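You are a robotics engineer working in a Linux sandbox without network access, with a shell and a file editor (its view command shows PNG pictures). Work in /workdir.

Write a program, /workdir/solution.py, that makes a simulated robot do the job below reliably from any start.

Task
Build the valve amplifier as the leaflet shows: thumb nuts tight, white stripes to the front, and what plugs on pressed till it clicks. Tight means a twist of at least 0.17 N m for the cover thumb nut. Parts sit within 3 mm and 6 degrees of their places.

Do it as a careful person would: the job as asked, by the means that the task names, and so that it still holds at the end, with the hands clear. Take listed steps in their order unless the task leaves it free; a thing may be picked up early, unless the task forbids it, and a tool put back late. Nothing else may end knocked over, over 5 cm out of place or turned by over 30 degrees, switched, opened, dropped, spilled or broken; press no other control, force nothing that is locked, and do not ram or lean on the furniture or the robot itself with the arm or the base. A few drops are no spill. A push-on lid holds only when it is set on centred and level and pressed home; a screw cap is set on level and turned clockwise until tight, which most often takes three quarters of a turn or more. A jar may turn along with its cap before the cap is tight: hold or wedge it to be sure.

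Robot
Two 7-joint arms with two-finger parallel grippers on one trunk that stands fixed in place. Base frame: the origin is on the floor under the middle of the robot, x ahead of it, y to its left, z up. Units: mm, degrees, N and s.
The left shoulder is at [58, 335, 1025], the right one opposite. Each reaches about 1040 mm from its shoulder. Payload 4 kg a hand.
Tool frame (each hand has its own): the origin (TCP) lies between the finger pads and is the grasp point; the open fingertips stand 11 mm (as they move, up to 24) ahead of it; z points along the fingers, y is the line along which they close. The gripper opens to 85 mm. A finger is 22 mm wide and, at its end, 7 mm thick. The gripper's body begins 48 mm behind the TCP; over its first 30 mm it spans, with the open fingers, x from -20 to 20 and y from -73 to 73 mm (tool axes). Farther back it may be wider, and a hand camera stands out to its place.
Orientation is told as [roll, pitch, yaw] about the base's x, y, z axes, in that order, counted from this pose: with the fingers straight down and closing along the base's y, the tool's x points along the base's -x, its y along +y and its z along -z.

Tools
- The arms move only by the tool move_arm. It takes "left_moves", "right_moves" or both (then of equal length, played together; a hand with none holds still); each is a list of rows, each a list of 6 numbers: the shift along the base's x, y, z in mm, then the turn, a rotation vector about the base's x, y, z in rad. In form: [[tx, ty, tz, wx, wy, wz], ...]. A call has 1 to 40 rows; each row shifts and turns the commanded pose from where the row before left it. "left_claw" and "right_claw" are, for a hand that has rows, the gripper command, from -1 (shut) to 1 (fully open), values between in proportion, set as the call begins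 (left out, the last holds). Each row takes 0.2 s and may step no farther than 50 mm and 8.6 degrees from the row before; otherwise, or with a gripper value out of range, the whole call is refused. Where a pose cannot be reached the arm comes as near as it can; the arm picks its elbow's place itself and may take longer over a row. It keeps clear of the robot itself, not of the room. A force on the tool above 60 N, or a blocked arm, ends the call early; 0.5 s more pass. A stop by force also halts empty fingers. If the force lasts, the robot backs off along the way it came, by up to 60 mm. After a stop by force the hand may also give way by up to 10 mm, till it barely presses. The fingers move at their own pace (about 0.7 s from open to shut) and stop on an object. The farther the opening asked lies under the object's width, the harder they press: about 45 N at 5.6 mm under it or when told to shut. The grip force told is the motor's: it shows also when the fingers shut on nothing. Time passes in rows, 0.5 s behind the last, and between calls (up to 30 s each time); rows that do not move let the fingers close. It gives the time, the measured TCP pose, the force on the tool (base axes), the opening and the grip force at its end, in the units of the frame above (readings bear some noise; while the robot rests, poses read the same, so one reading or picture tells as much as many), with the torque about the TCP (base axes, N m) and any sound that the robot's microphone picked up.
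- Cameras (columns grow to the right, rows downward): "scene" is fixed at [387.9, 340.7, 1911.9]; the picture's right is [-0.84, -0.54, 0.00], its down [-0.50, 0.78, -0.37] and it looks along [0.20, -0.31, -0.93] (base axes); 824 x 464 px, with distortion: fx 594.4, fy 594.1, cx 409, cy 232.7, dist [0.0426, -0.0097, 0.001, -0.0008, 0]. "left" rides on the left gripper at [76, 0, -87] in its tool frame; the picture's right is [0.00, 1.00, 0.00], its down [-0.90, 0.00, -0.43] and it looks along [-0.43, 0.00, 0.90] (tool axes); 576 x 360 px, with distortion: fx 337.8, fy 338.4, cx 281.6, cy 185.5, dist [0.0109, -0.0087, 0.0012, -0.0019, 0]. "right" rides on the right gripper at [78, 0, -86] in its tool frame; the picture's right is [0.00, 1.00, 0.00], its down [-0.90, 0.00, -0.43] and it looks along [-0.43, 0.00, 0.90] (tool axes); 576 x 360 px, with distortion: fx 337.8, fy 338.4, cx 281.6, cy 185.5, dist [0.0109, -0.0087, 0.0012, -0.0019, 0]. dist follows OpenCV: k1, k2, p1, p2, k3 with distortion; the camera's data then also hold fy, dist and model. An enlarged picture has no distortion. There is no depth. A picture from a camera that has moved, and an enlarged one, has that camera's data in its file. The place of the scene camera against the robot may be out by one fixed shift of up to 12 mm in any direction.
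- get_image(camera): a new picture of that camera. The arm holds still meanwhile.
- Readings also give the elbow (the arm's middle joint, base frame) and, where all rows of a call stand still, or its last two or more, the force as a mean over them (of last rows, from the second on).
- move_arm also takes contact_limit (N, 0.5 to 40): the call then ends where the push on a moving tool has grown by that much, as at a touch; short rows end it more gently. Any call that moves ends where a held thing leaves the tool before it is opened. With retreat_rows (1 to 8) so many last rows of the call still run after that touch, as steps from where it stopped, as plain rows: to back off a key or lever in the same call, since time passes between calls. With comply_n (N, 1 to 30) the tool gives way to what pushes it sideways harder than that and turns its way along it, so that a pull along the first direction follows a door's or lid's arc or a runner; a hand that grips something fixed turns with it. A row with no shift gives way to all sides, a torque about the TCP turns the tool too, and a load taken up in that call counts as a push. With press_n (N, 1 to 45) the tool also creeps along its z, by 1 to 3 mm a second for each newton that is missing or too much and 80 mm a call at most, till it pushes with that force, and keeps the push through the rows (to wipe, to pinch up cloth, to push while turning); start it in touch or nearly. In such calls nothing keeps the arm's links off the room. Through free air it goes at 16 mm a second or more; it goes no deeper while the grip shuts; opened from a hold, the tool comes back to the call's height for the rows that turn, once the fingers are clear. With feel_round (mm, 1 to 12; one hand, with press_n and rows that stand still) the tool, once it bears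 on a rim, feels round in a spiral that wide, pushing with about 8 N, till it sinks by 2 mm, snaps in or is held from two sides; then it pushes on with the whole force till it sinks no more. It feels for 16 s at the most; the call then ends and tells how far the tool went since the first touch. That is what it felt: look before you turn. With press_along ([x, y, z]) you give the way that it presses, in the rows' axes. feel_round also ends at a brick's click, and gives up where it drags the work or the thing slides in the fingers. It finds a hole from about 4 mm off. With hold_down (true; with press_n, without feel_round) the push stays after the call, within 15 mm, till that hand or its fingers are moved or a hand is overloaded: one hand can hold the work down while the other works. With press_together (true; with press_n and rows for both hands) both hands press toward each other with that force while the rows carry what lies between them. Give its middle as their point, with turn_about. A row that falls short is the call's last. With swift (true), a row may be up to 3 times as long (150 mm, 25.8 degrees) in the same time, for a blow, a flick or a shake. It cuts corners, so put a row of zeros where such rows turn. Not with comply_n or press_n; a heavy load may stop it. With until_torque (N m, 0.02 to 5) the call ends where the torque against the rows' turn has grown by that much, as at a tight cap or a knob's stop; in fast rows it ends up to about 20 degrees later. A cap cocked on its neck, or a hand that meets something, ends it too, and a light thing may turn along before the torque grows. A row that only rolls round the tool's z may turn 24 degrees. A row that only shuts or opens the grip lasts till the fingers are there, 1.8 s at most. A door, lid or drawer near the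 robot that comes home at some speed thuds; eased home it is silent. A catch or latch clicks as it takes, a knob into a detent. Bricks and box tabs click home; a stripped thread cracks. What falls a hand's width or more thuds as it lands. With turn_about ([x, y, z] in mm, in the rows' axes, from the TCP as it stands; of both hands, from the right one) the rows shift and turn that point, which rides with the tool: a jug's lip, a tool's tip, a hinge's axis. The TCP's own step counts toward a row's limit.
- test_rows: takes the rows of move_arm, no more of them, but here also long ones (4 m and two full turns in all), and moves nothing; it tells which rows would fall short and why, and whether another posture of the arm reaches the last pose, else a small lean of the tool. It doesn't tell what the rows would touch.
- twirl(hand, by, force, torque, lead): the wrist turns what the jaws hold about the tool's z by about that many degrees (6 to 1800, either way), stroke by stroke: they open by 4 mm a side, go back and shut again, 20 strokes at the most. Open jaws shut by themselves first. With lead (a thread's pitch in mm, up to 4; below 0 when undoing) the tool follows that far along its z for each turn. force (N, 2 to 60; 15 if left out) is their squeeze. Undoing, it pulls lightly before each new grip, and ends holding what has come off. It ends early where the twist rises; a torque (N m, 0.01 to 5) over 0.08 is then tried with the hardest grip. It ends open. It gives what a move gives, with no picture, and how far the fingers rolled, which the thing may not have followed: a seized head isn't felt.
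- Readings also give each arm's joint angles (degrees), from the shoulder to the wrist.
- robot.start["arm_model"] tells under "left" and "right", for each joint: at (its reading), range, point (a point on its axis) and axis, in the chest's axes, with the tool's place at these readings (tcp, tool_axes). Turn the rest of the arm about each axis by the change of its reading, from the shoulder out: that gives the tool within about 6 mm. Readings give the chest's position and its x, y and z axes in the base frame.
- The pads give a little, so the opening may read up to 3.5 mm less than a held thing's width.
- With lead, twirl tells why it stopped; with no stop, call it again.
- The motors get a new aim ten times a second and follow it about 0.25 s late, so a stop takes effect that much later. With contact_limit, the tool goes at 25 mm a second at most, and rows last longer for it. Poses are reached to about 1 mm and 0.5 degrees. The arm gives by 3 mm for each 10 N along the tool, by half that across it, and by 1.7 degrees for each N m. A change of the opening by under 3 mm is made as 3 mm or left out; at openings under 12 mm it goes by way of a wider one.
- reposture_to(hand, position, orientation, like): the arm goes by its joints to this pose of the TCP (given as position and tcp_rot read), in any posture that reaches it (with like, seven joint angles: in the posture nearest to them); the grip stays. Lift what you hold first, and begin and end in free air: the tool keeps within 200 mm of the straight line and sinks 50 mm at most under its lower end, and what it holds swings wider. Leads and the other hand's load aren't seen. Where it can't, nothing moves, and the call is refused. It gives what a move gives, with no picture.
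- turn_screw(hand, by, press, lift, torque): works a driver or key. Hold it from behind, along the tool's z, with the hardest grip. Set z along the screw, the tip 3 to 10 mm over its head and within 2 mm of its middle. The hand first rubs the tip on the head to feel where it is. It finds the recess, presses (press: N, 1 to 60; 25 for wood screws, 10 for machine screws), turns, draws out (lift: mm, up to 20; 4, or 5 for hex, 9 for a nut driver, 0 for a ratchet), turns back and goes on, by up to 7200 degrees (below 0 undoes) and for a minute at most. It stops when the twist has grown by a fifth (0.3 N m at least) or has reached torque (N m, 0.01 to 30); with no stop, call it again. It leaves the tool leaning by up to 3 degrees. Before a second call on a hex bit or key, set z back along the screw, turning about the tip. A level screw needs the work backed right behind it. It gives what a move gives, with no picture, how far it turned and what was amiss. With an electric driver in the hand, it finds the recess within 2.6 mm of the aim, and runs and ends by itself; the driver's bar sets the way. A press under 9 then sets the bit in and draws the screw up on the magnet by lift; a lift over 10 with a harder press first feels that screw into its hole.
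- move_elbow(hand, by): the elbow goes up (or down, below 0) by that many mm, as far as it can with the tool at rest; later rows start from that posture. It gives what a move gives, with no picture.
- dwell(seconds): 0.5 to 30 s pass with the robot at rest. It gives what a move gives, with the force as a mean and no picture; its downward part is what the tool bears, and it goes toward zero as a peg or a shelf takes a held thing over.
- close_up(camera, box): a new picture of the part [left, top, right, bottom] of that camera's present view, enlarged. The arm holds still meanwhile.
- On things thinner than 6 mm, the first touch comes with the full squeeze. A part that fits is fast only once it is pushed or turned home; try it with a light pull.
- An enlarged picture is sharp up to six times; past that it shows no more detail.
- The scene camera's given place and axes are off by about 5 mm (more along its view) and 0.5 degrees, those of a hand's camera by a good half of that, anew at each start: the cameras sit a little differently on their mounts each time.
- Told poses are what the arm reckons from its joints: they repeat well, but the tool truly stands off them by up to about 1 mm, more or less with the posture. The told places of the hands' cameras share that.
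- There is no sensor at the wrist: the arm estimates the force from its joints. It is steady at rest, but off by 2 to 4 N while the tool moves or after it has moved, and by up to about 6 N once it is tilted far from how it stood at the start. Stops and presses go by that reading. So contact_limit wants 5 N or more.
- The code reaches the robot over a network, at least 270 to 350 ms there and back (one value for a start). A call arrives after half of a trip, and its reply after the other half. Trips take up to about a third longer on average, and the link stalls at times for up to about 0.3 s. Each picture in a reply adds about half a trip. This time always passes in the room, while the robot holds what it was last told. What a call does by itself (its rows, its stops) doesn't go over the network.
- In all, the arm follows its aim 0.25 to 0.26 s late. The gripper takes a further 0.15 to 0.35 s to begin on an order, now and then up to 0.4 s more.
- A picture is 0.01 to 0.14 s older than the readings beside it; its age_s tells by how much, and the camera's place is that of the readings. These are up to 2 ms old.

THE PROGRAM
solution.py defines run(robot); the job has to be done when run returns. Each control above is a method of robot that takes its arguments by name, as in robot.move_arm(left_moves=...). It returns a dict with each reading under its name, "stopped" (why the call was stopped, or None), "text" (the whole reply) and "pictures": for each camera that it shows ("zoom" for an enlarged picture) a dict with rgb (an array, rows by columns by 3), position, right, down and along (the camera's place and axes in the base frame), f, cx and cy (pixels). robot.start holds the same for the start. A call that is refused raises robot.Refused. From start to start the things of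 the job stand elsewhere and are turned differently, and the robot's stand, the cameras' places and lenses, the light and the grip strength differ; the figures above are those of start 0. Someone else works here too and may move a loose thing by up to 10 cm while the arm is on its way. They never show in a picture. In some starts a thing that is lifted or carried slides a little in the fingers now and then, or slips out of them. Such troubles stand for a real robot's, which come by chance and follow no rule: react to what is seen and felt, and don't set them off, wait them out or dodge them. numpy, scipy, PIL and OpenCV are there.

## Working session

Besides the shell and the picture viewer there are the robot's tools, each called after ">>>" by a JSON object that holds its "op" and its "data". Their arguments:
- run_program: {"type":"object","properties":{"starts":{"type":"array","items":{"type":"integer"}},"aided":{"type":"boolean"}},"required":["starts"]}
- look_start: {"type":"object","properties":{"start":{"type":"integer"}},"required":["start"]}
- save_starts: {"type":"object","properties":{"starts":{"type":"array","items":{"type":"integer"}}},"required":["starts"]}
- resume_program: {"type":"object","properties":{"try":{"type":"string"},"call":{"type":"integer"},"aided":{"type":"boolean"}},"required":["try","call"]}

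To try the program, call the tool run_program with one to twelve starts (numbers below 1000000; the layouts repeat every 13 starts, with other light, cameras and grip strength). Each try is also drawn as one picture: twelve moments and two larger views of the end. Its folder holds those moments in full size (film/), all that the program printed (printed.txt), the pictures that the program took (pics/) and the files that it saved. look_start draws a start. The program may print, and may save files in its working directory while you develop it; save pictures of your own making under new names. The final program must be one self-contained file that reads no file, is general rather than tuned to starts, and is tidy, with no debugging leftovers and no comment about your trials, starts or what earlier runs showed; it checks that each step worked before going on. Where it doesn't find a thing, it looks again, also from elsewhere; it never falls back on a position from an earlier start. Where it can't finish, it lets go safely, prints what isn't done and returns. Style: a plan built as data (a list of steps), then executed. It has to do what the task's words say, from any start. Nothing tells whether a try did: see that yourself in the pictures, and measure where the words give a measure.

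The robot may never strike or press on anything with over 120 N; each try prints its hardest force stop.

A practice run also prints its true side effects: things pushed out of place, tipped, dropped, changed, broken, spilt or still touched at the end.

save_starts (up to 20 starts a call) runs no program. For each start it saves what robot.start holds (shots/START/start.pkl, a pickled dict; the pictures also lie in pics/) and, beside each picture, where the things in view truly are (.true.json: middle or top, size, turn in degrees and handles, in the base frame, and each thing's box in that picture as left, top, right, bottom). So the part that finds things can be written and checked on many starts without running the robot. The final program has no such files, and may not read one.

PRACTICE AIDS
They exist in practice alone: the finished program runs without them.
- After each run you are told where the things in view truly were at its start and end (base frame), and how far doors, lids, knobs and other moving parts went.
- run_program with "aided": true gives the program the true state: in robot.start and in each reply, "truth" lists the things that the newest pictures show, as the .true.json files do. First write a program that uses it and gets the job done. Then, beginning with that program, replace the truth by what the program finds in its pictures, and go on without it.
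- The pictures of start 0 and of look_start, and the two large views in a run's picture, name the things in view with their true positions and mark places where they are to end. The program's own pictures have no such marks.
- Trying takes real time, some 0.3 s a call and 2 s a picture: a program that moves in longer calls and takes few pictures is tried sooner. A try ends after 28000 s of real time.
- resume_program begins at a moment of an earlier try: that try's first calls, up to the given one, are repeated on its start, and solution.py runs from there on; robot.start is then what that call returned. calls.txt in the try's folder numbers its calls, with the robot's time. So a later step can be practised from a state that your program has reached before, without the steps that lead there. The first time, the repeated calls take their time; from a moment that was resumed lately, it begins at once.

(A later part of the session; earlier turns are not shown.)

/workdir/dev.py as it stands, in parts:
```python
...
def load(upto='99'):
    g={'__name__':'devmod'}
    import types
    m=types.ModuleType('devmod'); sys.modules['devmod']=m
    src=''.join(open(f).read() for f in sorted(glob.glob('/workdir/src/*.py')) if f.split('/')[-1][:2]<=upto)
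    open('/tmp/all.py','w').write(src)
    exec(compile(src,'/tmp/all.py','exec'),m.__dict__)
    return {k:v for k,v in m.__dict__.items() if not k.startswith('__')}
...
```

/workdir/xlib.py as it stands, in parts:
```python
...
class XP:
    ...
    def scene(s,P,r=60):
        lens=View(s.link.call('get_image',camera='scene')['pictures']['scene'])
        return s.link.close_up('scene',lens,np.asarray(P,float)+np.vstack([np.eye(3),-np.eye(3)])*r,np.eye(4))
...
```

```bash
cd /workdir; cat xlib.py; cat e4.py; cat e5.py; cat dev.py; cat build.sh; cat ba.py; cat mont.py; ls runs data shots/1 view
```

```text
import pickle
np.set_printoptions(precision=2,suppress=True,linewidth=200)
class XP:
    def __init__(s,robot,start=None):
        s.robot=robot
        if 'arm_model' not in robot.start:
            base=pickle.load(open('/workdir/shots/%d/start.pkl'%start,'rb')); now=dict(robot.start)
            class R: pass
            r=R(); r.start=base; s.link=Link(robot); s.link.robot=r; s.link.readings=dict(base)
            s.H={n:Hand(s.link,n) for n in ('left','right')}
            s.link.robot=robot; s.link.readings.update(now)
            for h in s.H.values(): h.aim=h.pose
        else:
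            s.link=Link(robot); s.H={n:Hand(s.link,n) for n in ('left','right')}
    def truth(s,name,cam='scene'):
        r=s.link.call('get_image',camera=cam)
        out=[t for t in r['truth'] if name in t['name']] if isinstance(r['truth'],list) else [t for t in r['truth']['things'] if name in t['name']]
        for t in out: print('   truth',{k:v for k,v in t.items() if k not in('box','size')})
        return out
    def say(s,tag,h,r=None):
        T=h.pose
        extra=''
        if r is not None:
            extra=' | '+' ; '.join(l for l in r['text'].split('\n') if not l.startswith(('left_','right_','time','chest','truth','left joints allow','right joints allow')))[:400]
        print(f"{tag}: t={s.link.readings['time']:.1f} p={T[:3,3]} err={T[:3,3]-h.aim[:3,3]} {np.degrees(rotvec(T[:3,:3]@h.aim[:3,:3].T))} F={h.reading('force')} M={h.reading('wrist_torque')} w={h.width} g={h.reading('grasp_force')}{extra}")
    def go(s,h,T,width=None):
        opts=[(h.arm.follow(h.reading('joint angles'),p)[1],p) for p in (blend(h.aim,T),blend(h.aim,T,True))]
        e,p=opts[0] if opts[0][0]>2 else opts[1]
        if e<2: print('HARD',[o[0] for o in opts]); e,p=max(opts,key=lambda o:o[0])
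        r=h.follow(p,width=width); return r
    def snap(s,h,P,r=30):
        return h.picture(np.asarray(P,float)+np.vstack([np.eye(3),-np.eye(3)])*r)
    def scene(s,P,r=60):
        lens=View(s.link.call('get_image',camera='scene')['pictures']['scene'])
        return s.link.close_up('scene',lens,np.asarray(P,float)+np.vstack([np.eye(3),-np.eye(3)])*r,np.eye(4))
    def arrive(s,h,T,width=None):
        r=s.go(h,T,width)
        for _ in range(3):
            if distance(h.pose,T)<0.9 and angle_between(h.pose,T)<.6: break
            h.aim=h.pose; r=h.move(T)
        return r
    def near(s,name,P):
        r=s.link.call('get_image',camera='scene'); out=[t for t in r['truth'] if name in t['name']]
        for cam in ('left','right'):
            if not out or min(np.linalg.norm(np.array(t['centre'][:2])-P[:2]) for t in out)>60:
                out+=[t for t in s.link.call('get_image',camera=cam)['truth'] if name in t['name']]
        t=min(out,key=lambda t:np.linalg.norm(np.array(t['centre'][:2])-P[:2])); print('   truth',t['name'],t['centre'],t['yaw'],t['tilt'],t['foot_top_z']); return t
def up(T,d): return shift(0,0,d)@T
import os
def nut_test(x):
    h=x.H['right']
    x.arrive(h,tool_pose((745,-277,876),212,-15),85)
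    t=x.near('cover',np.array([745,-277]))
    G=tool_pose((*t['centre'][:2],810-14),180+wrap(t['yaw']-20,90)+20,-15)
    x.arrive(h,up(G,50),85); h.move(G,step=20,contact_limit=10); h.grip(45); h.move(up(G,130))
    P=tool_pose((762,-138,860-14),180,-15)
    x.arrive(h,up(P,60)); x.say('in',h,h.move(up(P,-3),step=5,contact_limit=8)); h.grip(75); h.move(up(h.aim,50))
    x.arrive(h,tool_pose((690,-235,850),196,-22),40)
    t=x.near('nut',np.array([690,-235]))
    G=turn(Y,0)@tool_pose((*t['centre'][:2],761+7),196,-22)@shift(0,0,-23.5)
    x.arrive(h,up(G,30),40); x.say('down',h,h.move(G,step=20,contact_limit=10)); x.say('grip',h,h.grip(0)); h.move(up(G,125))
    c=np.array([762,-138,860.])
    P=tool_pose(c+[0,0,7],196+65,-22)@shift(0,0,-23.5)
    x.say('over',h,x.arrive(h,up(P,16)))
    x.say('in',h,h.move(up(P,3),step=2,contact_limit=6))
    x.near('nut',c[:2])
    z=h.pose[2,3]-P[2,3]; S=130.
    done=0
    for k in range(15):
        A=up(P,z); n=(8,6,6)[min(k//3,2)]
        path=[A]*3*(k>0)+[up(turn(Z,-S*i/n,c)@A,-S*i/n/360) for i in range(1,n+1)]
        r=h.follow(path,width=0,swift=True); x.say('turn',h,r); z-=S/360
        B=h.aim; A=up(P,z)
        r=h.follow([B]*3+[turn(Z,S*i/6,c)@B for i in range(1,7)],width=40,swift=True)
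        if k%3==0: x.say(' back',h,r); x.near('nut',c[:2])
    x.near('cover',c[:2]); x.near('nut',c[:2])
    for k in range(4):
        A=up(P,z); h.follow([A],width=0)
        for i in range(1,14):
            r=h.follow([turn(Z,-10*i,c)@A]); print(k,i,h.reading('wrist_torque'),h.reading('force'),round(np.degrees(rotvec(h.pose[:3,:3]@h.aim[:3,:3].T))[2],1),h.width,[l for l in r['text'].split('\n') if 'sound' in l or 'crack' in l or 'click' in l])
        B=h.aim; h.follow([B]*3+[turn(Z,130*i/6,c)@B for i in range(1,7)],width=40,swift=True)
        x.near('nut',c[:2]); z=max(z-S/360,0)
    x.near('cover',c[:2])
    h.move(shift(-30,0,50)@h.aim)
def plug_test(x,cases):
    h=x.H['left']
    for name,src,dst,gh,off,dyaw,mode in cases:
        print('==',name,off,dyaw,mode)
        x.arrive(h,tool_pose((*src,930),160,-20),50)
        t=x.near(name,np.array(src))
        rel=160
        G=tool_pose((*t['centre'][:2],776+gh),t['yaw']+90+rel,-20)
        x.arrive(h,up(G,50),50); h.move(G,step=20,contact_limit=10); x.say('grip',h,h.grip(0)); h.move(up(G,150))
        P=tool_pose((dst[0]+off[0],dst[1]+off[1],823+gh),rel+dyaw,-20)
        x.go(h,up(P,103)); x.arrive(h,up(P,17))
        x.near(name,P[:2,3])
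        x.say('in',h,h.move(up(P,-3),step=2,contact_limit=6)); print('  height',h.pose[2,3]-P[2,3])
        if mode=='feel':
            x.say('feel',h,h.follow([h.aim]*3,press_n=30,press_along=[0,0,-1],feel_round=4)); print('  height',h.pose[2,3]-P[2,3])
        else:
            for f in mode:
                x.say('press',h,h.follow([h.aim]*5,press_n=f,press_along=[0,0,-1])); print('  height',h.pose[2,3]-P[2,3])
        x.near(name,P[:2,3])
        if h.pose[2,3]-P[2,3]>6:
            for a in (-dyaw/2,-dyaw/2):
                x.say('twist',h,h.follow([turn(Z,a*i/4,h.aim[:3,3])@h.aim for i in range(1,5)]+[turn(Z,a,h.aim[:3,3])@h.aim]*3,press_n=15,press_along=[0,0,-1])); print('  height',h.pose[2,3]-P[2,3])
            x.say('feel',h,h.follow([h.aim]*3,press_n=40,press_along=[0,0,-1],feel_round=4)); print('  height',h.pose[2,3]-P[2,3])
            x.near(name,P[:2,3])
        x.snap(h,[*dst,830],30)
        h.grip(45); h.move(shift(-20,10,80)@h.aim)
def knob_test(x):
    h=x.H['right']
    x.arrive(h,tool_pose((539,-320,850),180,0),45)
    t=x.near('knob',np.array([539,-320]))
    G=tool_pose((*t['centre'][:2],761+5+23.5),t['yaw']+90+180,0)
    x.arrive(h,up(G,30),45); h.move(G,step=20,contact_limit=10); x.say('grip',h,h.grip(0)); h.move(up(G,100))
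    P=tool_pose((628,-78,811+5+23.5),180,0)
    x.go(h,up(P,50)); x.arrive(h,up(P,21)); x.snap(h,[628,-78,825],30)
    x.say('in',h,h.move(up(P,-3),step=2,contact_limit=6)); print('  height',h.pose[2,3]-P[2,3])
    for f in (8,15,22,30,40):
        x.say('press',h,h.follow([h.aim]*5,press_n=f,press_along=[0,0,-1])); print('  height',h.pose[2,3]-P[2,3])
    x.near('knob',P[:2,3])
    for a in (5,5,5,-10,-10,-10,15):
        x.say('turn',h,h.move(turn(Z,a,h.aim[:3,3])@h.aim)); 
        if a==5: x.near('knob',P[:2,3])
    x.near('knob',P[:2,3])
    h.grip(45); h.move(up(h.aim,60)); x.near('knob',P[:2,3]); x.snap(h,[628,-78,825],30)
    x.arrive(h,tool_pose((813,-491,830),170,-30),45)
    t=x.near('fuse',np.array([813,-491]))
    v=x.snap(h,t['centre'],30)
    pickle.dump((v,h.pose),open('fuse.pkl','wb')) if 0 else None
def run(robot):
    x=XP(robot); S=int(os.getcwd().split('start')[-1])
    if S==1: nut_test(x)
    if S==14: plug_test(x,[('capacitor',(575,335),(762,32),45,(0,0),0,(8,15,22,30,40)),('capacitor',(735,195),(762,-72),45,(1.5,0),0,(10,20,40)),('power',(575,265),(688,102),55,(0,0),8,(10,20,40))])
    if S==40: plug_test(x,[('capacitor',(575,335),(762,32),45,(0,2.5),0,'feel'),('rectifier',(735,335),(688,-20),65,(0,0),4,(10,20,40)),('driver',(575,195),(626,102),38,(0,0),16,(10,20,40))])
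    if S==27: knob_test(x)
def run(robot):
    x=XP(robot,1); h=x.H['right']
    c=np.array([762,-138,860.])
    P=tool_pose(c+[0,0,7],196+65,-22)@shift(0,0,-23.5)
    x.say('start',h)
    h.grip(40); x.arrive(h,up(P,1.0)); x.near('transformer',c[:2])
    def snd(r): return [l for l in r['text'].split('\n') if 'heard' in l or 'stopped' in l]
    for k in range(3):
        A=h.aim; h.follow([A],width=0); x.say('gripped',h)
        for i in range(1,17):
            r=h.follow([turn(Z,-8*i,c)@A]); print(k,i,h.reading('wrist_torque'),h.reading('force'),round(np.degrees(rotvec(h.pose[:3,:3]@h.aim[:3,:3].T))[2],1),h.width,snd(r))
            if i%4==0: x.near('nut',c[:2])
        B=h.aim; h.follow([B]+[turn(Z,128*i/6,c)@B for i in range(1,7)],width=40,swift=True)
        x.near('nut',c[:2]); x.near('transformer',c[:2])
    h.move(shift(-30,0,50)@h.aim); x.snap(h,c,40)
import glob,pickle,sys,time
def load(upto='99'):
    g={'__name__':'devmod'}
    import types
    m=types.ModuleType('devmod'); sys.modules['devmod']=m
    src=''.join(open(f).read() for f in sorted(glob.glob('/workdir/src/*.py')) if f.split('/')[-1][:2]<=upto)
    open('/tmp/all.py','w').write(src)
    exec(compile(src,'/tmp/all.py','exec'),m.__dict__)
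    return {k:v for k,v in m.__dict__.items() if not k.startswith('__')}
def overlay(G,view,bodies,others=(),S=2,spacing=1.5,fine=True):
    import cv2,numpy as np
    im=cv2.resize(np.clip(view.rgb,0,255).astype('u1'),None,fx=S,fy=S,interpolation=cv2.INTER_CUBIC)
    for b in bodies:
        o=G['Outline'](view,b,[x for x in others if x is not b],spacing)
        if len(o.local)<2: continue
        P,px,n=o.at(b.pose); off,w=o.measure(b.pose,1.0); g=view.grain(P)
        for p,nn,f,ww,gg in zip(px,n,off,w,g):
            ok=ww>0.3 and abs(f)<max(.45,1.5*gg)
            cv2.circle(im,tuple(((p+.5)*S*16-8).astype(int)),16,(0,255,0) if ok else (255,0,255),-1,cv2.LINE_AA,4)
    return im
def save(name,ims,cols=2):
    import cv2,numpy as np
    H=max(i.shape[0] for i in ims);W=max(i.shape[1] for i in ims)
    rows=(len(ims)+cols-1)//cols
    M=np.zeros((rows*H,cols*W,3),'u1')
    for k,i in enumerate(ims): M[k//cols*H:k//cols*H+i.shape[0],k%cols*W:k%cols*W+i.shape[1]]=i
    cv2.imwrite('/workdir/view/'+name+'.png',M[...,::-1])
#!/bin/bash
# build.sh [extra file]: concatenates src (and an experiment) into solution.py
cd /workdir; cat src/*.py $@ > solution.py; python3 -m py_compile solution.py && wc -l solution.py
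from dev import *
G=load(); globals().update(G)
from scipy.spatial import cKDTree
def ba(make,P,free,views,hands,T,mounts,others,reaches,poseprior,mountsig=(3,.4),viewsig=(.5,.1),spacing=3,verbose=True):
    P=dict(P); n=len(free); V=len(views); loc=[np.zeros(6) for _ in views]
    for reach in reaches:
        S=make(P); Sp=[make({**P,k:P[k]+.2}) for k in free]
        N=n+6+12+6*V; H=np.zeros((N,N)); g=np.zeros(N); sup=[]
        about=apply(T,S.middle)
        for i,v in enumerate(views):
            v.pose=v.told@twist(mounts[hands[i]],np.zeros(3))
            Ti=twist(loc[i],about)@T
            o=Outline(v,Body(S,Ti),others(v),spacing)
            if len(o.local)<4: sup.append(0); continue
            gr=np.median(v.grain(apply(Ti,o.local)))
            off,w=o.measure(Ti,max(reach,1.5*gr)); J6=o.jacobian(Ti,about)
            J=np.zeros((len(off),N)); eye=apply(inverse(Ti),v.eye)
            for k,s in enumerate(Sp):
                q,t=s.edges(eye,.3)
                tr=cKDTree(np.c_[q,np.abs(t)*2]); j=tr.query(np.c_[o.local,np.abs(o.tangents)*2])[1]
                d=q[j]-o.local; d-=t[j]*np.sum(d*t[j],1)[:,None]
                J[:,k]=np.sum((d@Ti[:3,:3].T)*J6[:,:3],1)/.2
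            J[:,n:n+6]=J6; Je=o.jacobian(Ti,v.eye); R=v.pose[:3,:3]; h=n+6+6*(hands[i]=='right')
            J[:,h:h+3]=-Je[:,:3]@R; J[:,h+3:h+6]=-Je[:,3:]@R; J[:,n+18+6*i:n+24+6*i]=J6
            W=w/(1+(off/max(reach/2,.5*gr))**2)**2/max(.3,gr)**2
            H+=J.T@(J*W[:,None]); g+=J.T@(W*off); sup.append(np.mean(w*(np.abs(off)<max(.4,gr))))
        H[:n,:n]+=np.eye(n)/3**2; H[n:n+6,n:n+6]+=poseprior
        for hn,h in (('left',n+6),('right',n+12)):
            B=belief(*mountsig); H[h:h+6,h:h+6]+=B; g[h:h+6]-=B@mounts[hn]
        for i in range(V):
            h=n+18+6*i; B=belief(*viewsig); H[h:h+6,h:h+6]+=B; g[h:h+6]-=B@loc[i]
        s=np.linalg.solve(H,g)
        for k,name in enumerate(free): P[name]+=s[k]
        T=twist(s[n:n+6],about)@T; mounts['left']=mounts['left']+s[n+6:n+12]; mounts['right']=mounts['right']+s[n+12:n+18]
        for i in range(V): loc[i]=loc[i]+s[n+18+6*i:n+24+6*i]
    sd=np.sqrt(np.diag(np.linalg.inv(H)))
    if verbose:
        print({k:f'{P[k]:.2f}~{sd[i]:.2f}' for i,k in enumerate(free)}); print(T[:3,3].round(2),heading(T[:3,0]).round(2),lean(T).round(2),np.round(sup,2))
    return P,T,loc
import sys
from PIL import Image, ImageDraw
def mont(files,out,cols=2,w=None):
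    ims=[Image.open(f).convert('RGB') for f in files]
    if w: ims=[i.resize((w,int(i.height*w/i.width)),Image.LANCZOS) for i in ims]
    W=max(i.width for i in ims);H=max(i.height for i in ims)
    rows=(len(ims)+cols-1)//cols
    M=Image.new('RGB',(W*cols,H*rows))
    for k,i in enumerate(ims):
        ImageDraw.Draw(i).text((3,3),files[k].split('/')[-1],fill=(0,255,0))
        M.paste(i,((k%cols)*W,(k//cols)*H))
    M.save(out)
if __name__=='__main__':
    mont(sys.argv[3:],sys.argv[1],int(sys.argv[2]))
data:
mounts1.pkl

runs:
002_start8
003_start1
004_start1
005_start7
006_start7
007_start1
008_start1
009_start1
010_start1
011_start1
012_start1
012_start14
012_start27
012_start40
013_start1
014_start1

shots/1:
pics
start.pkl

view:
a.png
b.png
fit.png
m.png
parts1.png
parts2.png
scenes0.png
scenes12.png
scenes4.png
scenes8.png
```

View /workdir/start0/pics/000_scene.png

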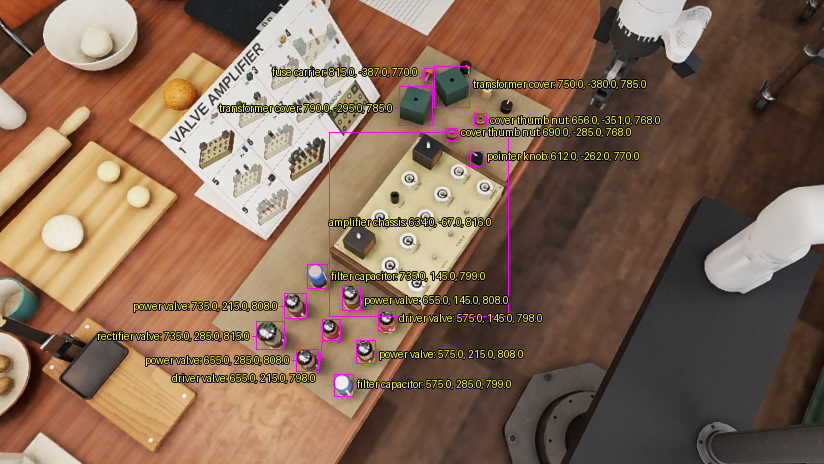

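View /workdir/view/scenes4.png

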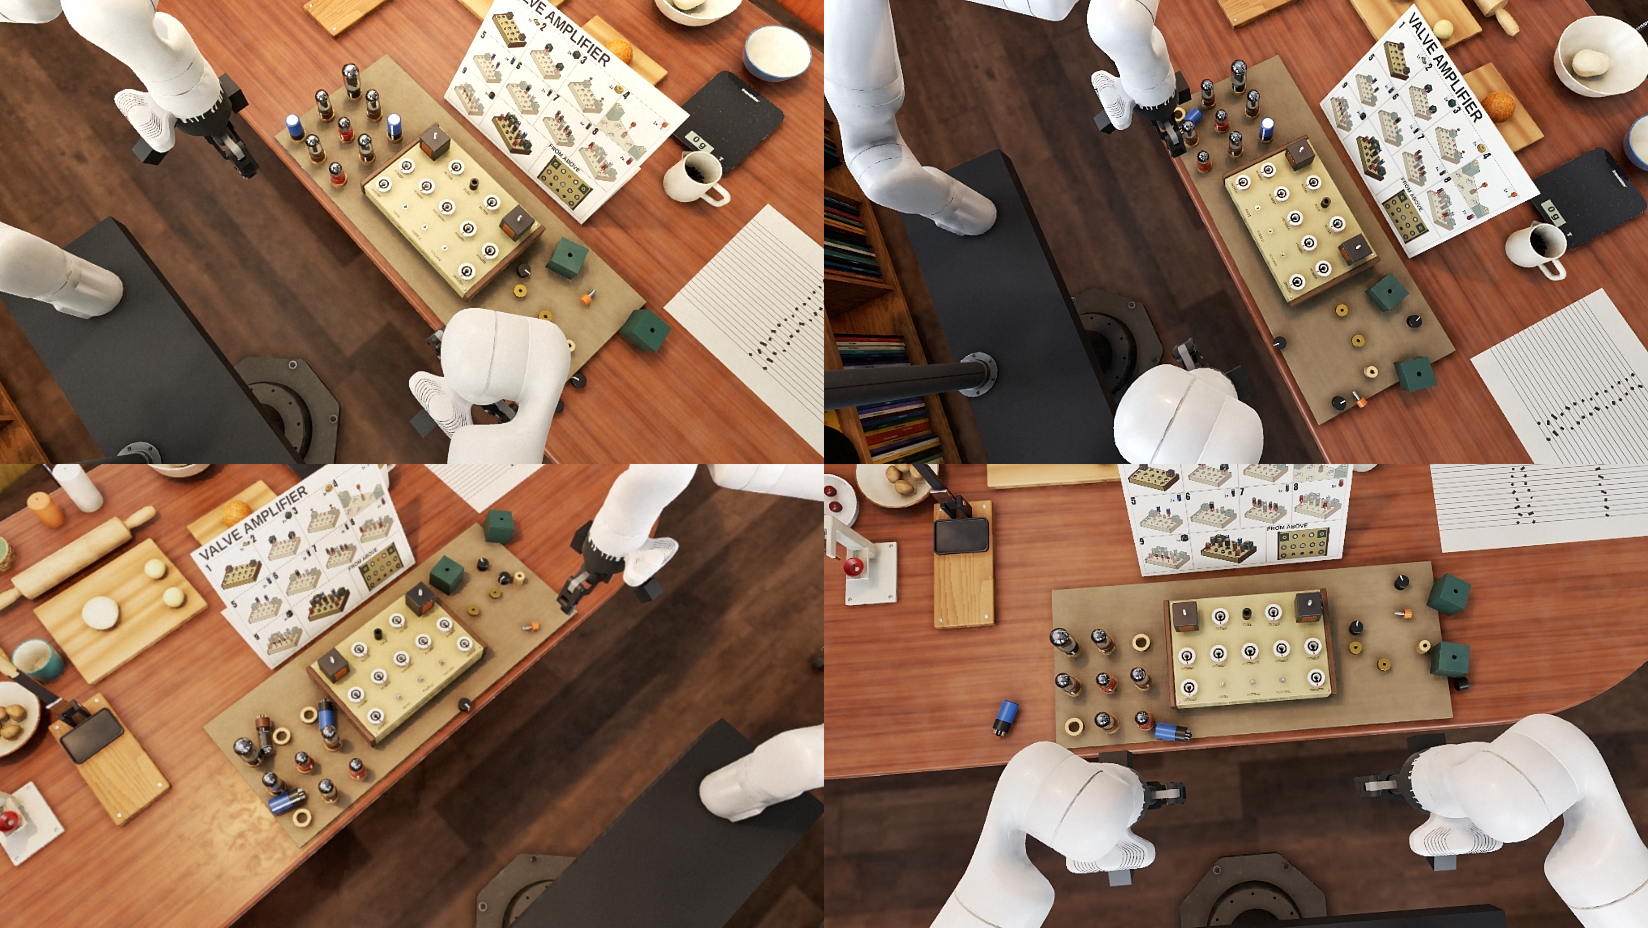

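```bash
cd /workdir; python3 - <<'E'
import json,glob
for s in range(13):
    f=glob.glob(f'shots/{s}/pics/*scene.true.json')[0]
    d=json.load(open(f))
    d=d if isinstance(d,list) else d['things']
    if s==2: print(d[0],d[1])
    print(s,'; '.join(f"{t['name'].split()[0][:4]}{t['name'].split()[-1][:3]} {t['centre'][0]:.0f},{t['centre'][1]:.0f},{t['centre'][2]:.0f} y{t['yaw']:.0f}"+(f" T{t['tilt']:.0f}" if t['tilt']>3 else '') for t in d if not ('valve' in t['name'] and t['tilt']<3)))
E
```

```text
0 amplcha 634,-67,816 y-92; trancov 790,-295,785 y-78; trancov 750,-380,785 y-120; filtcap 735,145,799 y-60; filtcap 575,285,799 y-115; covenut 690,-285,768 y-90; covenut 656,-351,768 y156; fusecar 815,-387,770 y106 T90; poinkno 612,-262,770 y79
1 amplcha 700,-20,816 y-90; trancov 745,-277,785 y-58; trancov 784,-387,785 y-73; filtcap 735,195,799 y-60; filtcap 575,335,799 y-115; covenut 690,-235,768 y-90; covenut 690,-303,768 y-90; fusecar 813,-491,759 y154 T90; poinkno 539,-320,770 y-92
{'name': 'amplifier chassis', 'centre': [700.0, -20.0, 816.0], 'size': [324.0, 214.0, 111.0], 'yaw': -90.0, 'tilt': 0, 'foot_top_z': [761.0, 872.0], 'box': [314, 114, 491, 249]} {'name': 'transformer cover', 'centre': [610.0, -269.0, 785.0], 'size': [56.0, 56.0, 49.0], 'yaw': 116.0, 'tilt': 0, 'foot_top_z': [761.0, 810.0], 'box': [498, 147, 536, 186]}
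2 amplcha 700,-20,816 y-90; trancov 610,-269,785 y116; trancov 790,-340,785 y-98; filtcap 712,219,776 y-68 T91; filtcap 575,335,799 y-115; covenut 679,-234,768 y125; covenut 686,-314,768 y44; fusecar 630,-393,770 y43 T90; poinkno 543,-116,770 y124
3 amplcha 700,30,816 y-90; trancov 686,-393,780 y-7 T13; trancov 771,-215,785 y-134; filtcap 735,245,799 y-60; filtcap 554,174,776 y-118 T91; covenut 658,-190,768 y-139; covenut 690,-253,768 y-90; fusecar 825,-292,770 y-19 T90; poinkno 595,-184,770 y179
4 amplcha 700,-20,816 y-90; trancov 802,-250,785 y-70; trancov 810,-445,780 y10 T13; filtcap 735,195,799 y-60; filtcap 575,335,799 y-115; covenut 690,-235,768 y-90; covenut 690,-303,768 y-90; fusecar 784,-332,770 y-14 T90; poinkno 725,-210,770 y8
5 amplcha 700,-20,816 y-90; trancov 790,-245,785 y-78; trancov 755,-411,785 y-103; filtcap 735,195,799 y-60; filtcap 587,304,776 y-62 T91; covenut 690,-235,768 y-90; covenut 689,-305,768 y-116; fusecar 631,-404,770 y78 T90; poinkno 540,-235,770 y-95
6 amplcha 700,-20,816 y-90; trancov 790,-245,785 y-78; trancov 810,-431,783 y141 T13; poweval 759,289,776 y99 T91; filtcap 711,168,776 y-129 T91; filtcap 621,334,776 y-16 T91; covenut 690,-235,768 y-90; covenut 690,-303,768 y-90; fusecar 576,-301,770 y-26 T90; poinkno 538,-64,770 y-87
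7 amplcha 700,-20,816 y-90; trancov 647,-414,785 y167; trancov 781,-432,782 y63 T13; filtcap 547,140,776 y164 T91; filtcap 603,472,765 y-88 T91; covenut 690,-235,768 y-90; covenut 651,-288,768 y-91; fusecar 753,-339,770 y105 T90; poinkno 731,-241,770 y79
8 amplcha 629,27,816 y84; trancov 738,-207,785 y-129; trancov 825,-306,785 y146; filtcap 735,245,799 y-60; filtcap 545,411,776 y110 T91; covenut 690,-185,768 y-90; covenut 690,-253,768 y-90; fusecar 626,-258,770 y137 T90; poinkno 545,-226,770 y73
9 amplcha 700,-20,816 y-90; trancov 737,-248,785 y-125; trancov 745,-438,781 y73 T12; filtcap 692,180,776 y140 T91; filtcap 537,529,765 y-76 T92; covenut 690,-235,768 y-90; covenut 690,-303,768 y-90; fusecar 616,-429,759 y-168 T90; poinkno 545,-33,770 y-148
10 amplcha 675,-48,816 y-178; trancov 821,-284,785 y-116; trancov 765,-393,785 y-105; filtcap 722,108,776 y79 T91; filtcap 669,136,776 y-58 T91; covenut 690,-235,768 y-90; covenut 690,-303,768 y-90; fusecar 654,-378,770 y-130 T90; poinkno 551,-232,770 y-150
11 amplcha 700,-20,816 y-90; trancov 790,-245,785 y-78; trancov 711,-406,785 y154; filtcap 560,90,776 y-18 T91; filtcap 575,335,799 y-115; covenut 690,-235,768 y-90; covenut 690,-303,768 y-90; fusecar 605,-417,764 y-82 T111; poinkno 614,-215,770 y147
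12 amplcha 700,30,816 y-90; trancov 825,-382,782 y-152 T13; trancov 748,-231,785 y-10; poweval 706,296,776 y-6 T91; filtcap 735,245,799 y-60; filtcap 522,505,765 y128 T93; covenut 690,-185,768 y-90; covenut 690,-253,768 y-90; fusecar 698,-365,770 y159 T90; poinkno 546,-259,770 y168
```

View /workdir/view/scenes8.png

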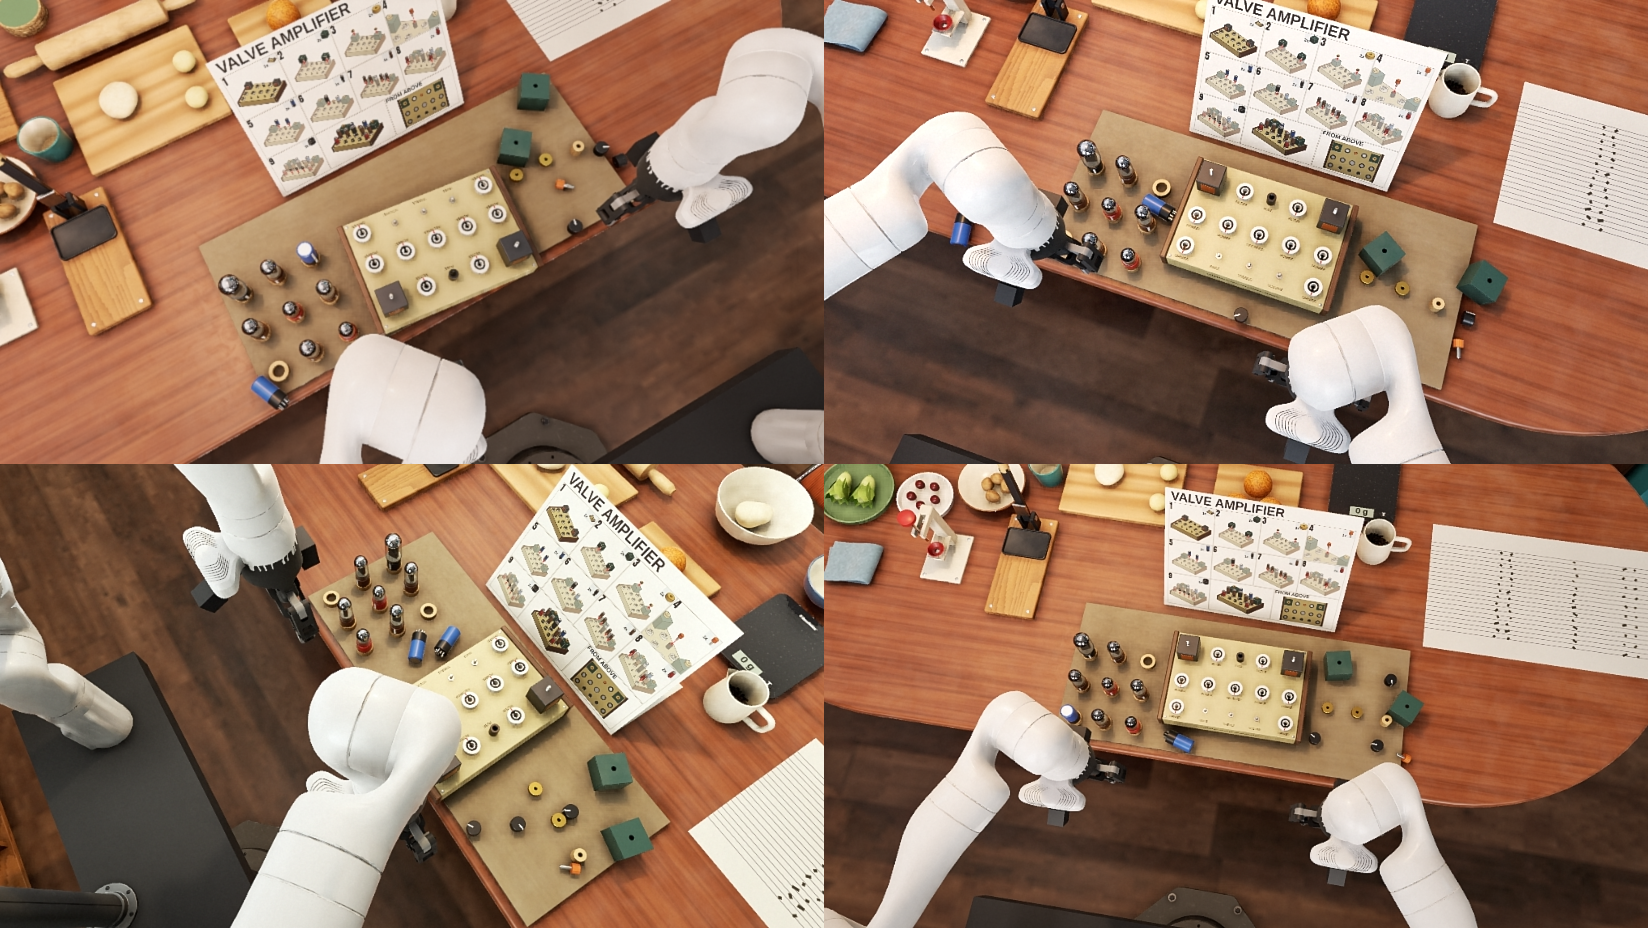

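View /workdir/view/scenes0.png

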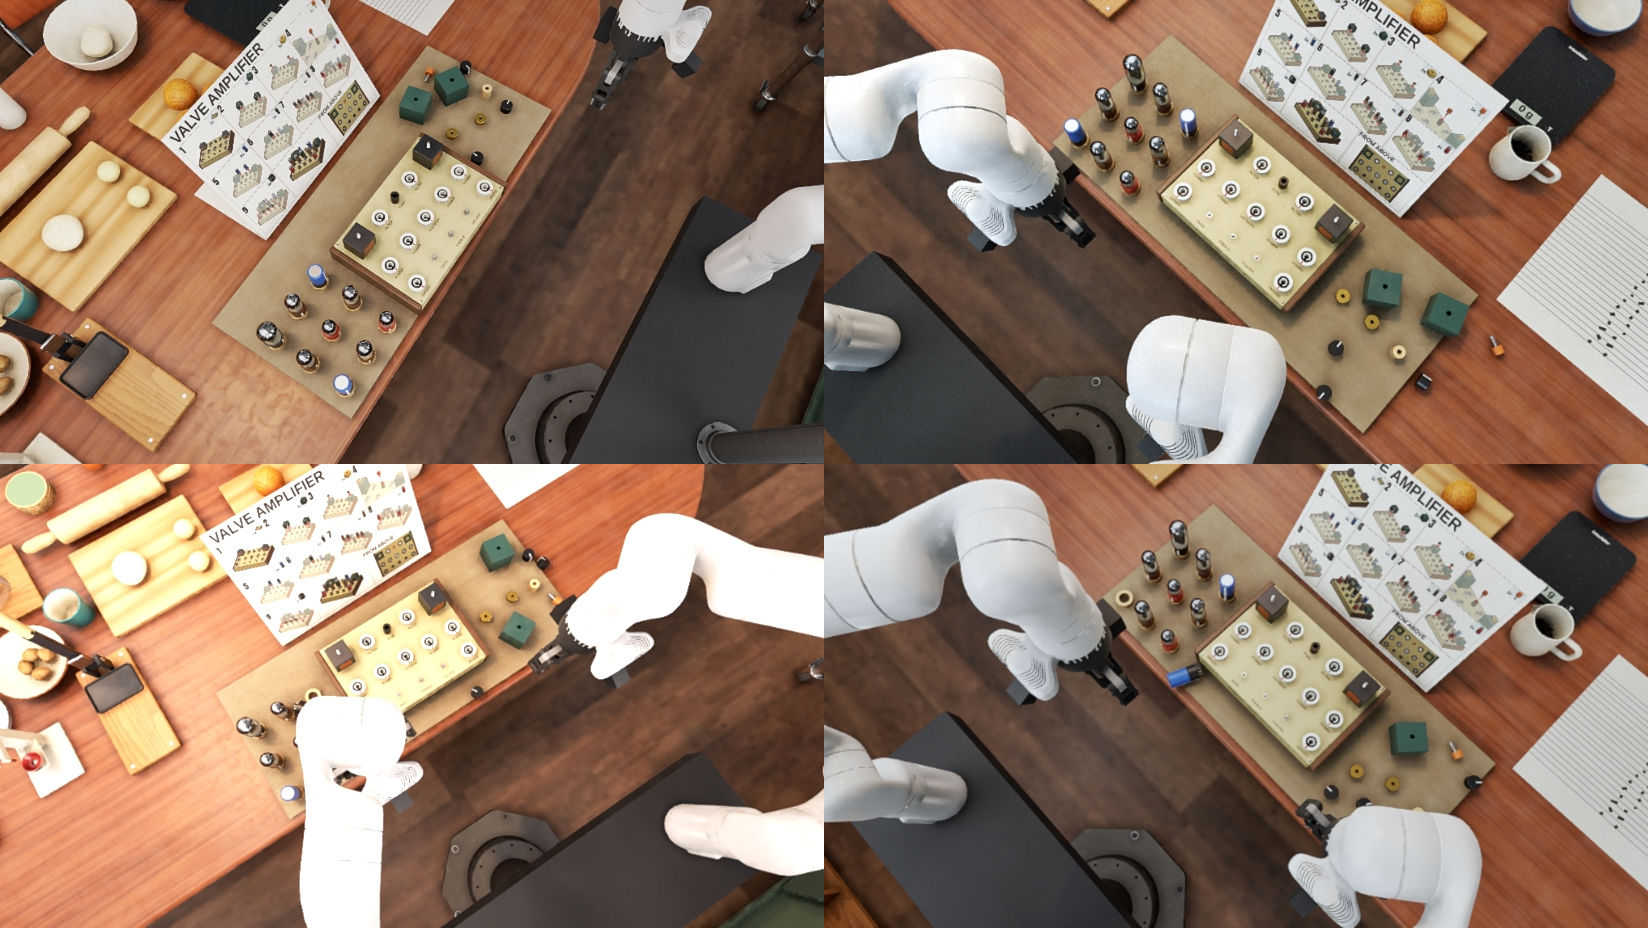

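```bash
cd /workdir; ls runs/006_start7/pics | head -40; python3 - <<'E'
from PIL import Image
import glob,collections
print(collections.Counter(Image.open(f).size for f in glob.glob('runs/*/pics/*zoom*.png')))
import json
f=sorted(glob.glob('runs/007_start1/pics/*zoom*.json'))[:3]
for x in f: print(open(x).read()[:600])
E
cat e1.py; cat t3.py
```

```text
000_left.json
000_left.png
000_right.json
000_right.png
000_scene.json
000_scene.png
007_zoom.json
007_zoom.png
008_right.json
008_right.png
012_zoom.json
012_zoom.png
013_right.json
013_right.png
017_zoom.json
017_zoom.png
018_right.json
018_right.png
021_zoom.json
021_zoom.png
022_right.json
022_right.png
029_zoom.json
029_zoom.png
033_zoom.json
033_zoom.png
039_zoom.json
039_zoom.png
040_right.json
040_right.png
044_zoom.json
044_zoom.png
045_right.json
045_right.png
048_zoom.json
048_zoom.png
049_right.json
049_right.png
053_zoom.json
053_zoom.png
Counter({(576, 358): 116, (824, 460): 18})
{"position": [535.8, -20.4, 1152.5], "right": [0.0033, 1.0, 0.0008], "down": [0.9024, -0.0033, 0.431], "along": [0.431, -0.0007, -0.9024], "f": 551.4, "cx": 286.3, "cy": 178.6, "age_s": 0.044}
{"position": [571.6, -20.3, 1035.7], "right": [-0.0044, 1.0, 0.0039], "down": [0.9011, 0.0023, 0.4338], "along": [0.4337, 0.0054, -0.901], "f": 551.7, "cx": 289.6, "cy": 181.8, "age_s": 0.039}
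{"position": [580.9, -99.1, 1017.4], "right": [0.0028, 1.0, -0.0046], "down": [0.9028, -0.0006, 0.4302], "along": [0.4301, -0.0053, -0.9028], "f": 551.4, "cx": 286.3, "cy": 178.6, "age_s": 0.017}
import pickle
def ball(X,r): return np.asarray(X,float)+np.vstack([np.eye(3),-np.eye(3)])*r
def run(robot):
    link=Link(robot); H={n:Hand(link,n) for n in ('left','right')}
    D=[]
    def look(tag,h,X,dist,yaw,tilt,r):
        T=tool_pose((0,0,0),yaw,tilt); c=T@h.mount
        T[:3,3]=np.asarray(X)-dist*c[:3,2]-c[:3,3]
        opts=[(h.arm.follow(h.reading('joint angles'),p)[1],p) for p in (blend(h.pose,T),blend(h.pose,T,True))]
        e,p=opts[0] if opts[0][0]>2 else opts[1]
        if e<2: print('skip',tag,h.name,yaw,tilt,[o[0] for o in opts]); return
        h.follow(p)
        rr=link.call('close_up',camera=h.name,box=r)
        D.append(dict(tag=tag,hand=h.name,pic=rr['pictures']['zoom'],pose=h.pose,joints=h.reading('joint angles')))
        print(tag,h.name,yaw,tilt,round(e),(h.pose[:3,3]-T[:3,3]).round(1),round(angle_between(h.pose,T),2),h.reading('joint angles'))
    def box(hf): return [int(281-hf*1.6),185-hf,int(281+hf*1.6),185+hf]
    for n,o in (('right','left'),('left','right')):
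        h=H[n]; H[o].move(tool_pose((380,H[o].side*520,1080)))
        s=h.side
        for X,dist,yaw,tilt in (([670,-20-s*-40,810],250,0,0),([680,-20,810],260,0,25),([660,-20+s*60,810],250,-60,0),([650,-20+s*60,810],250,-100,-15),([640,-20+s*60,810],250,-140,-20),([630,-20+s*70,810],230,-179,-25),([650,-20+s*60,810],230,-230,-20),([660,-20+s*60,810],250,-280,0)):
            look('chassis',h,X,dist,yaw,tilt,box(110))
        if n=='right':
            for yaw,tilt in ((-280,0),(-200,-20),(-90,0),(0,0)):
                look('knob',h,[539,-320,770],220,yaw,tilt,box(35))
                look('nut',h,[690,-303,770],220,yaw,tilt,box(35))
            look('fuse',h,[813,-491,759],220,0,10,box(40)); look('fuse',h,[813,-491,759],220,-40,35,box(40));look('stand',h,[665,-395,770],240,0,20,box(70));look('stand',h,[665,-395,770],240,-70,0,box(70))
        else:
            for yaw,tilt in ((-280,0),(-200,-15),(-90,0),(-30,0),(0,25)):
                look('cap',h,[575,335,800],260,yaw,tilt,box(60))
                look('driver',h,[575,195,800],260,yaw,tilt,box(60))
            look('power',h,[575,265,810],260,0,35,box(60));look('power',h,[575,265,810],260,-60,20,box(60));look('rect',h,[735,335,820],260,-60,30,box(70));look('rect',h,[735,335,820],260,0,10,box(70))
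    h=H['left']; T=h.pose
    for d in (0.2,0.2,0.5,-0.5,1,-1,2,-2,0,0):
        A=h.pose; h.move(shift(d,0,0)@A); print(d,(h.pose[:3,3]-A[:3,3]).round(1),(h.pose[:3,3]-T[:3,3]).round(1),h.reading('force'))
    pickle.dump(D,open('cal.pkl','wb'))
from dev import *
G=load(); globals().update(G)
s=pickle.load(open('shots/1/start.pkl','rb'))
K=Kinematics(s['arm_model']['right'],pose(np.transpose(s['chest axes']),s['chest position']))
q=[-39.4, 53.1, -103.3, 85.7, -126.8, -103.3, -55.2]
T=K.forward(q)[0]; print(T.round(2))
for p,yaw,tilt,ref in (([650,-300,950],0,0,[-23.0, 65.6, -86.1, 59.4, -113.1, -99.2, -37.5]),([650,-100,950],0,20,[-7.7, 61.0, -82.2, 76.1, -101.3, -82.0, -67.5]),([650,-100,950],90,0,[1.8, 69.2, -88.6, 45.5, -106.0, -103.6, 41.0]),([600,-400,950],-89.9,0,[-38.6, 55.8, -74.5, 72.2, -127.1, -87.8, -118.5]),([500,-300,1050],0,0,[-37.7, 51.8, -98.8, 81.8, -127.2, -101.9, -50.7])):
    B=tool_pose(p,yaw,tilt); t=time.time()
    q,e=K.follow(q,blend(T,B)); T=B; print(q.round(1),round(e,1),(q-ref).round(1),time.time()-t)
    Q,E=K.postures([B]); i=np.unravel_index(E.argmax(),E.shape); print('   best',Q[i].round(0),E[i].round(1),distance(K.forward(Q[i])[0],B).round(1),angle_between(K.forward(Q[i])[0],B).round(2)); q=ref
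np.set_printoptions(linewidth=200)
for tilt in (0,10,20,30,45):
  for yaw in (-90,0,45,90,180):
    print(tilt,yaw,[K.postures([tool_pose(p,yaw,tilt)])[1].max((1,2)).round(0).astype(int).tolist() for p in ([762,-138,885],[762,98,885],[762,-20,860],[790,-295,810],[825,-382,810],[628,38,850],[545,-226,790])])
```

```bash
cd /workdir; python3 mont.py view/m.png 3 runs/006_start7/pics/{007_zoom,008_right,012_zoom,013_right,017_zoom,018_right,021_zoom,022_right,029_zoom}.png; cat gview.py; ls runs/006_start7
```

```text
import pickle,numpy as np,cv2
exec(open('lib0.py').read())
D=pickle.load(open('runs/006_start7/grip.pkl','rb'))
def rect(d,ax,S=2.6,zr=(-330,40),wr=(-130,130)):
    p,R=d['pose']
    zs=np.arange(zr[0],zr[1],1/S); ws=np.arange(wr[0],wr[1],1/S)
    Z,W=np.meshgrid(zs,ws)
    X=p+Z[...,None]*R[:,2]+W[...,None]*R[:,ax]
    u,v=proj(d['pic'],X)
    im=cv2.remap(d['pic']['rgb'],u.astype('f4'),v.astype('f4'),cv2.INTER_CUBIC)
    im=(255*(im/255.)**0.6).astype('u1')
    for z in range(zr[0]+10,zr[1],20):
        x=int((z-zr[0])*S); cv2.line(im,(x,0),(x,im.shape[0]),(0,255,255) if z==0 else (0,160,0),1) if z%40==0 else None
        if z%40==0: cv2.putText(im,str(z),(x+2,12),0,.4,(255,255,0))
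    for w in range(-120,121,40):
        y=int((w-wr[0])*S); cv2.line(im,(0,y),(im.shape[1],y),(0,255,255) if w==0 else (0,160,0),1); cv2.putText(im,str(w),(2,y-2),0,.4,(255,255,0))
    cv2.putText(im,f"{d['tag']} {d['width']}",(60,30),0,.6,(255,255,0))
    return im
Z=[d for d in D if 'own' not in d['tag']]
print([(d['tag'],d['width']) for d in Z])
ims=[rect(Z[4],0),rect(Z[5],0),rect(Z[6],1),rect(Z[0],1)]
cv2.imwrite('view/a.png',np.vstack([np.hstack(ims[:2]),np.hstack(ims[2:])])[...,::-1])
ims=[rect(Z[i],1,5,(-120,40),(-85,85)) for i in (6,7,8,9)]
cv2.imwrite('view/b.png',np.vstack([np.hstack(ims[:2]),np.hstack(ims[2:])])[...,::-1])
calls.txt
film
film.png
grip.pkl
pics
printed.txt
solution.py
```

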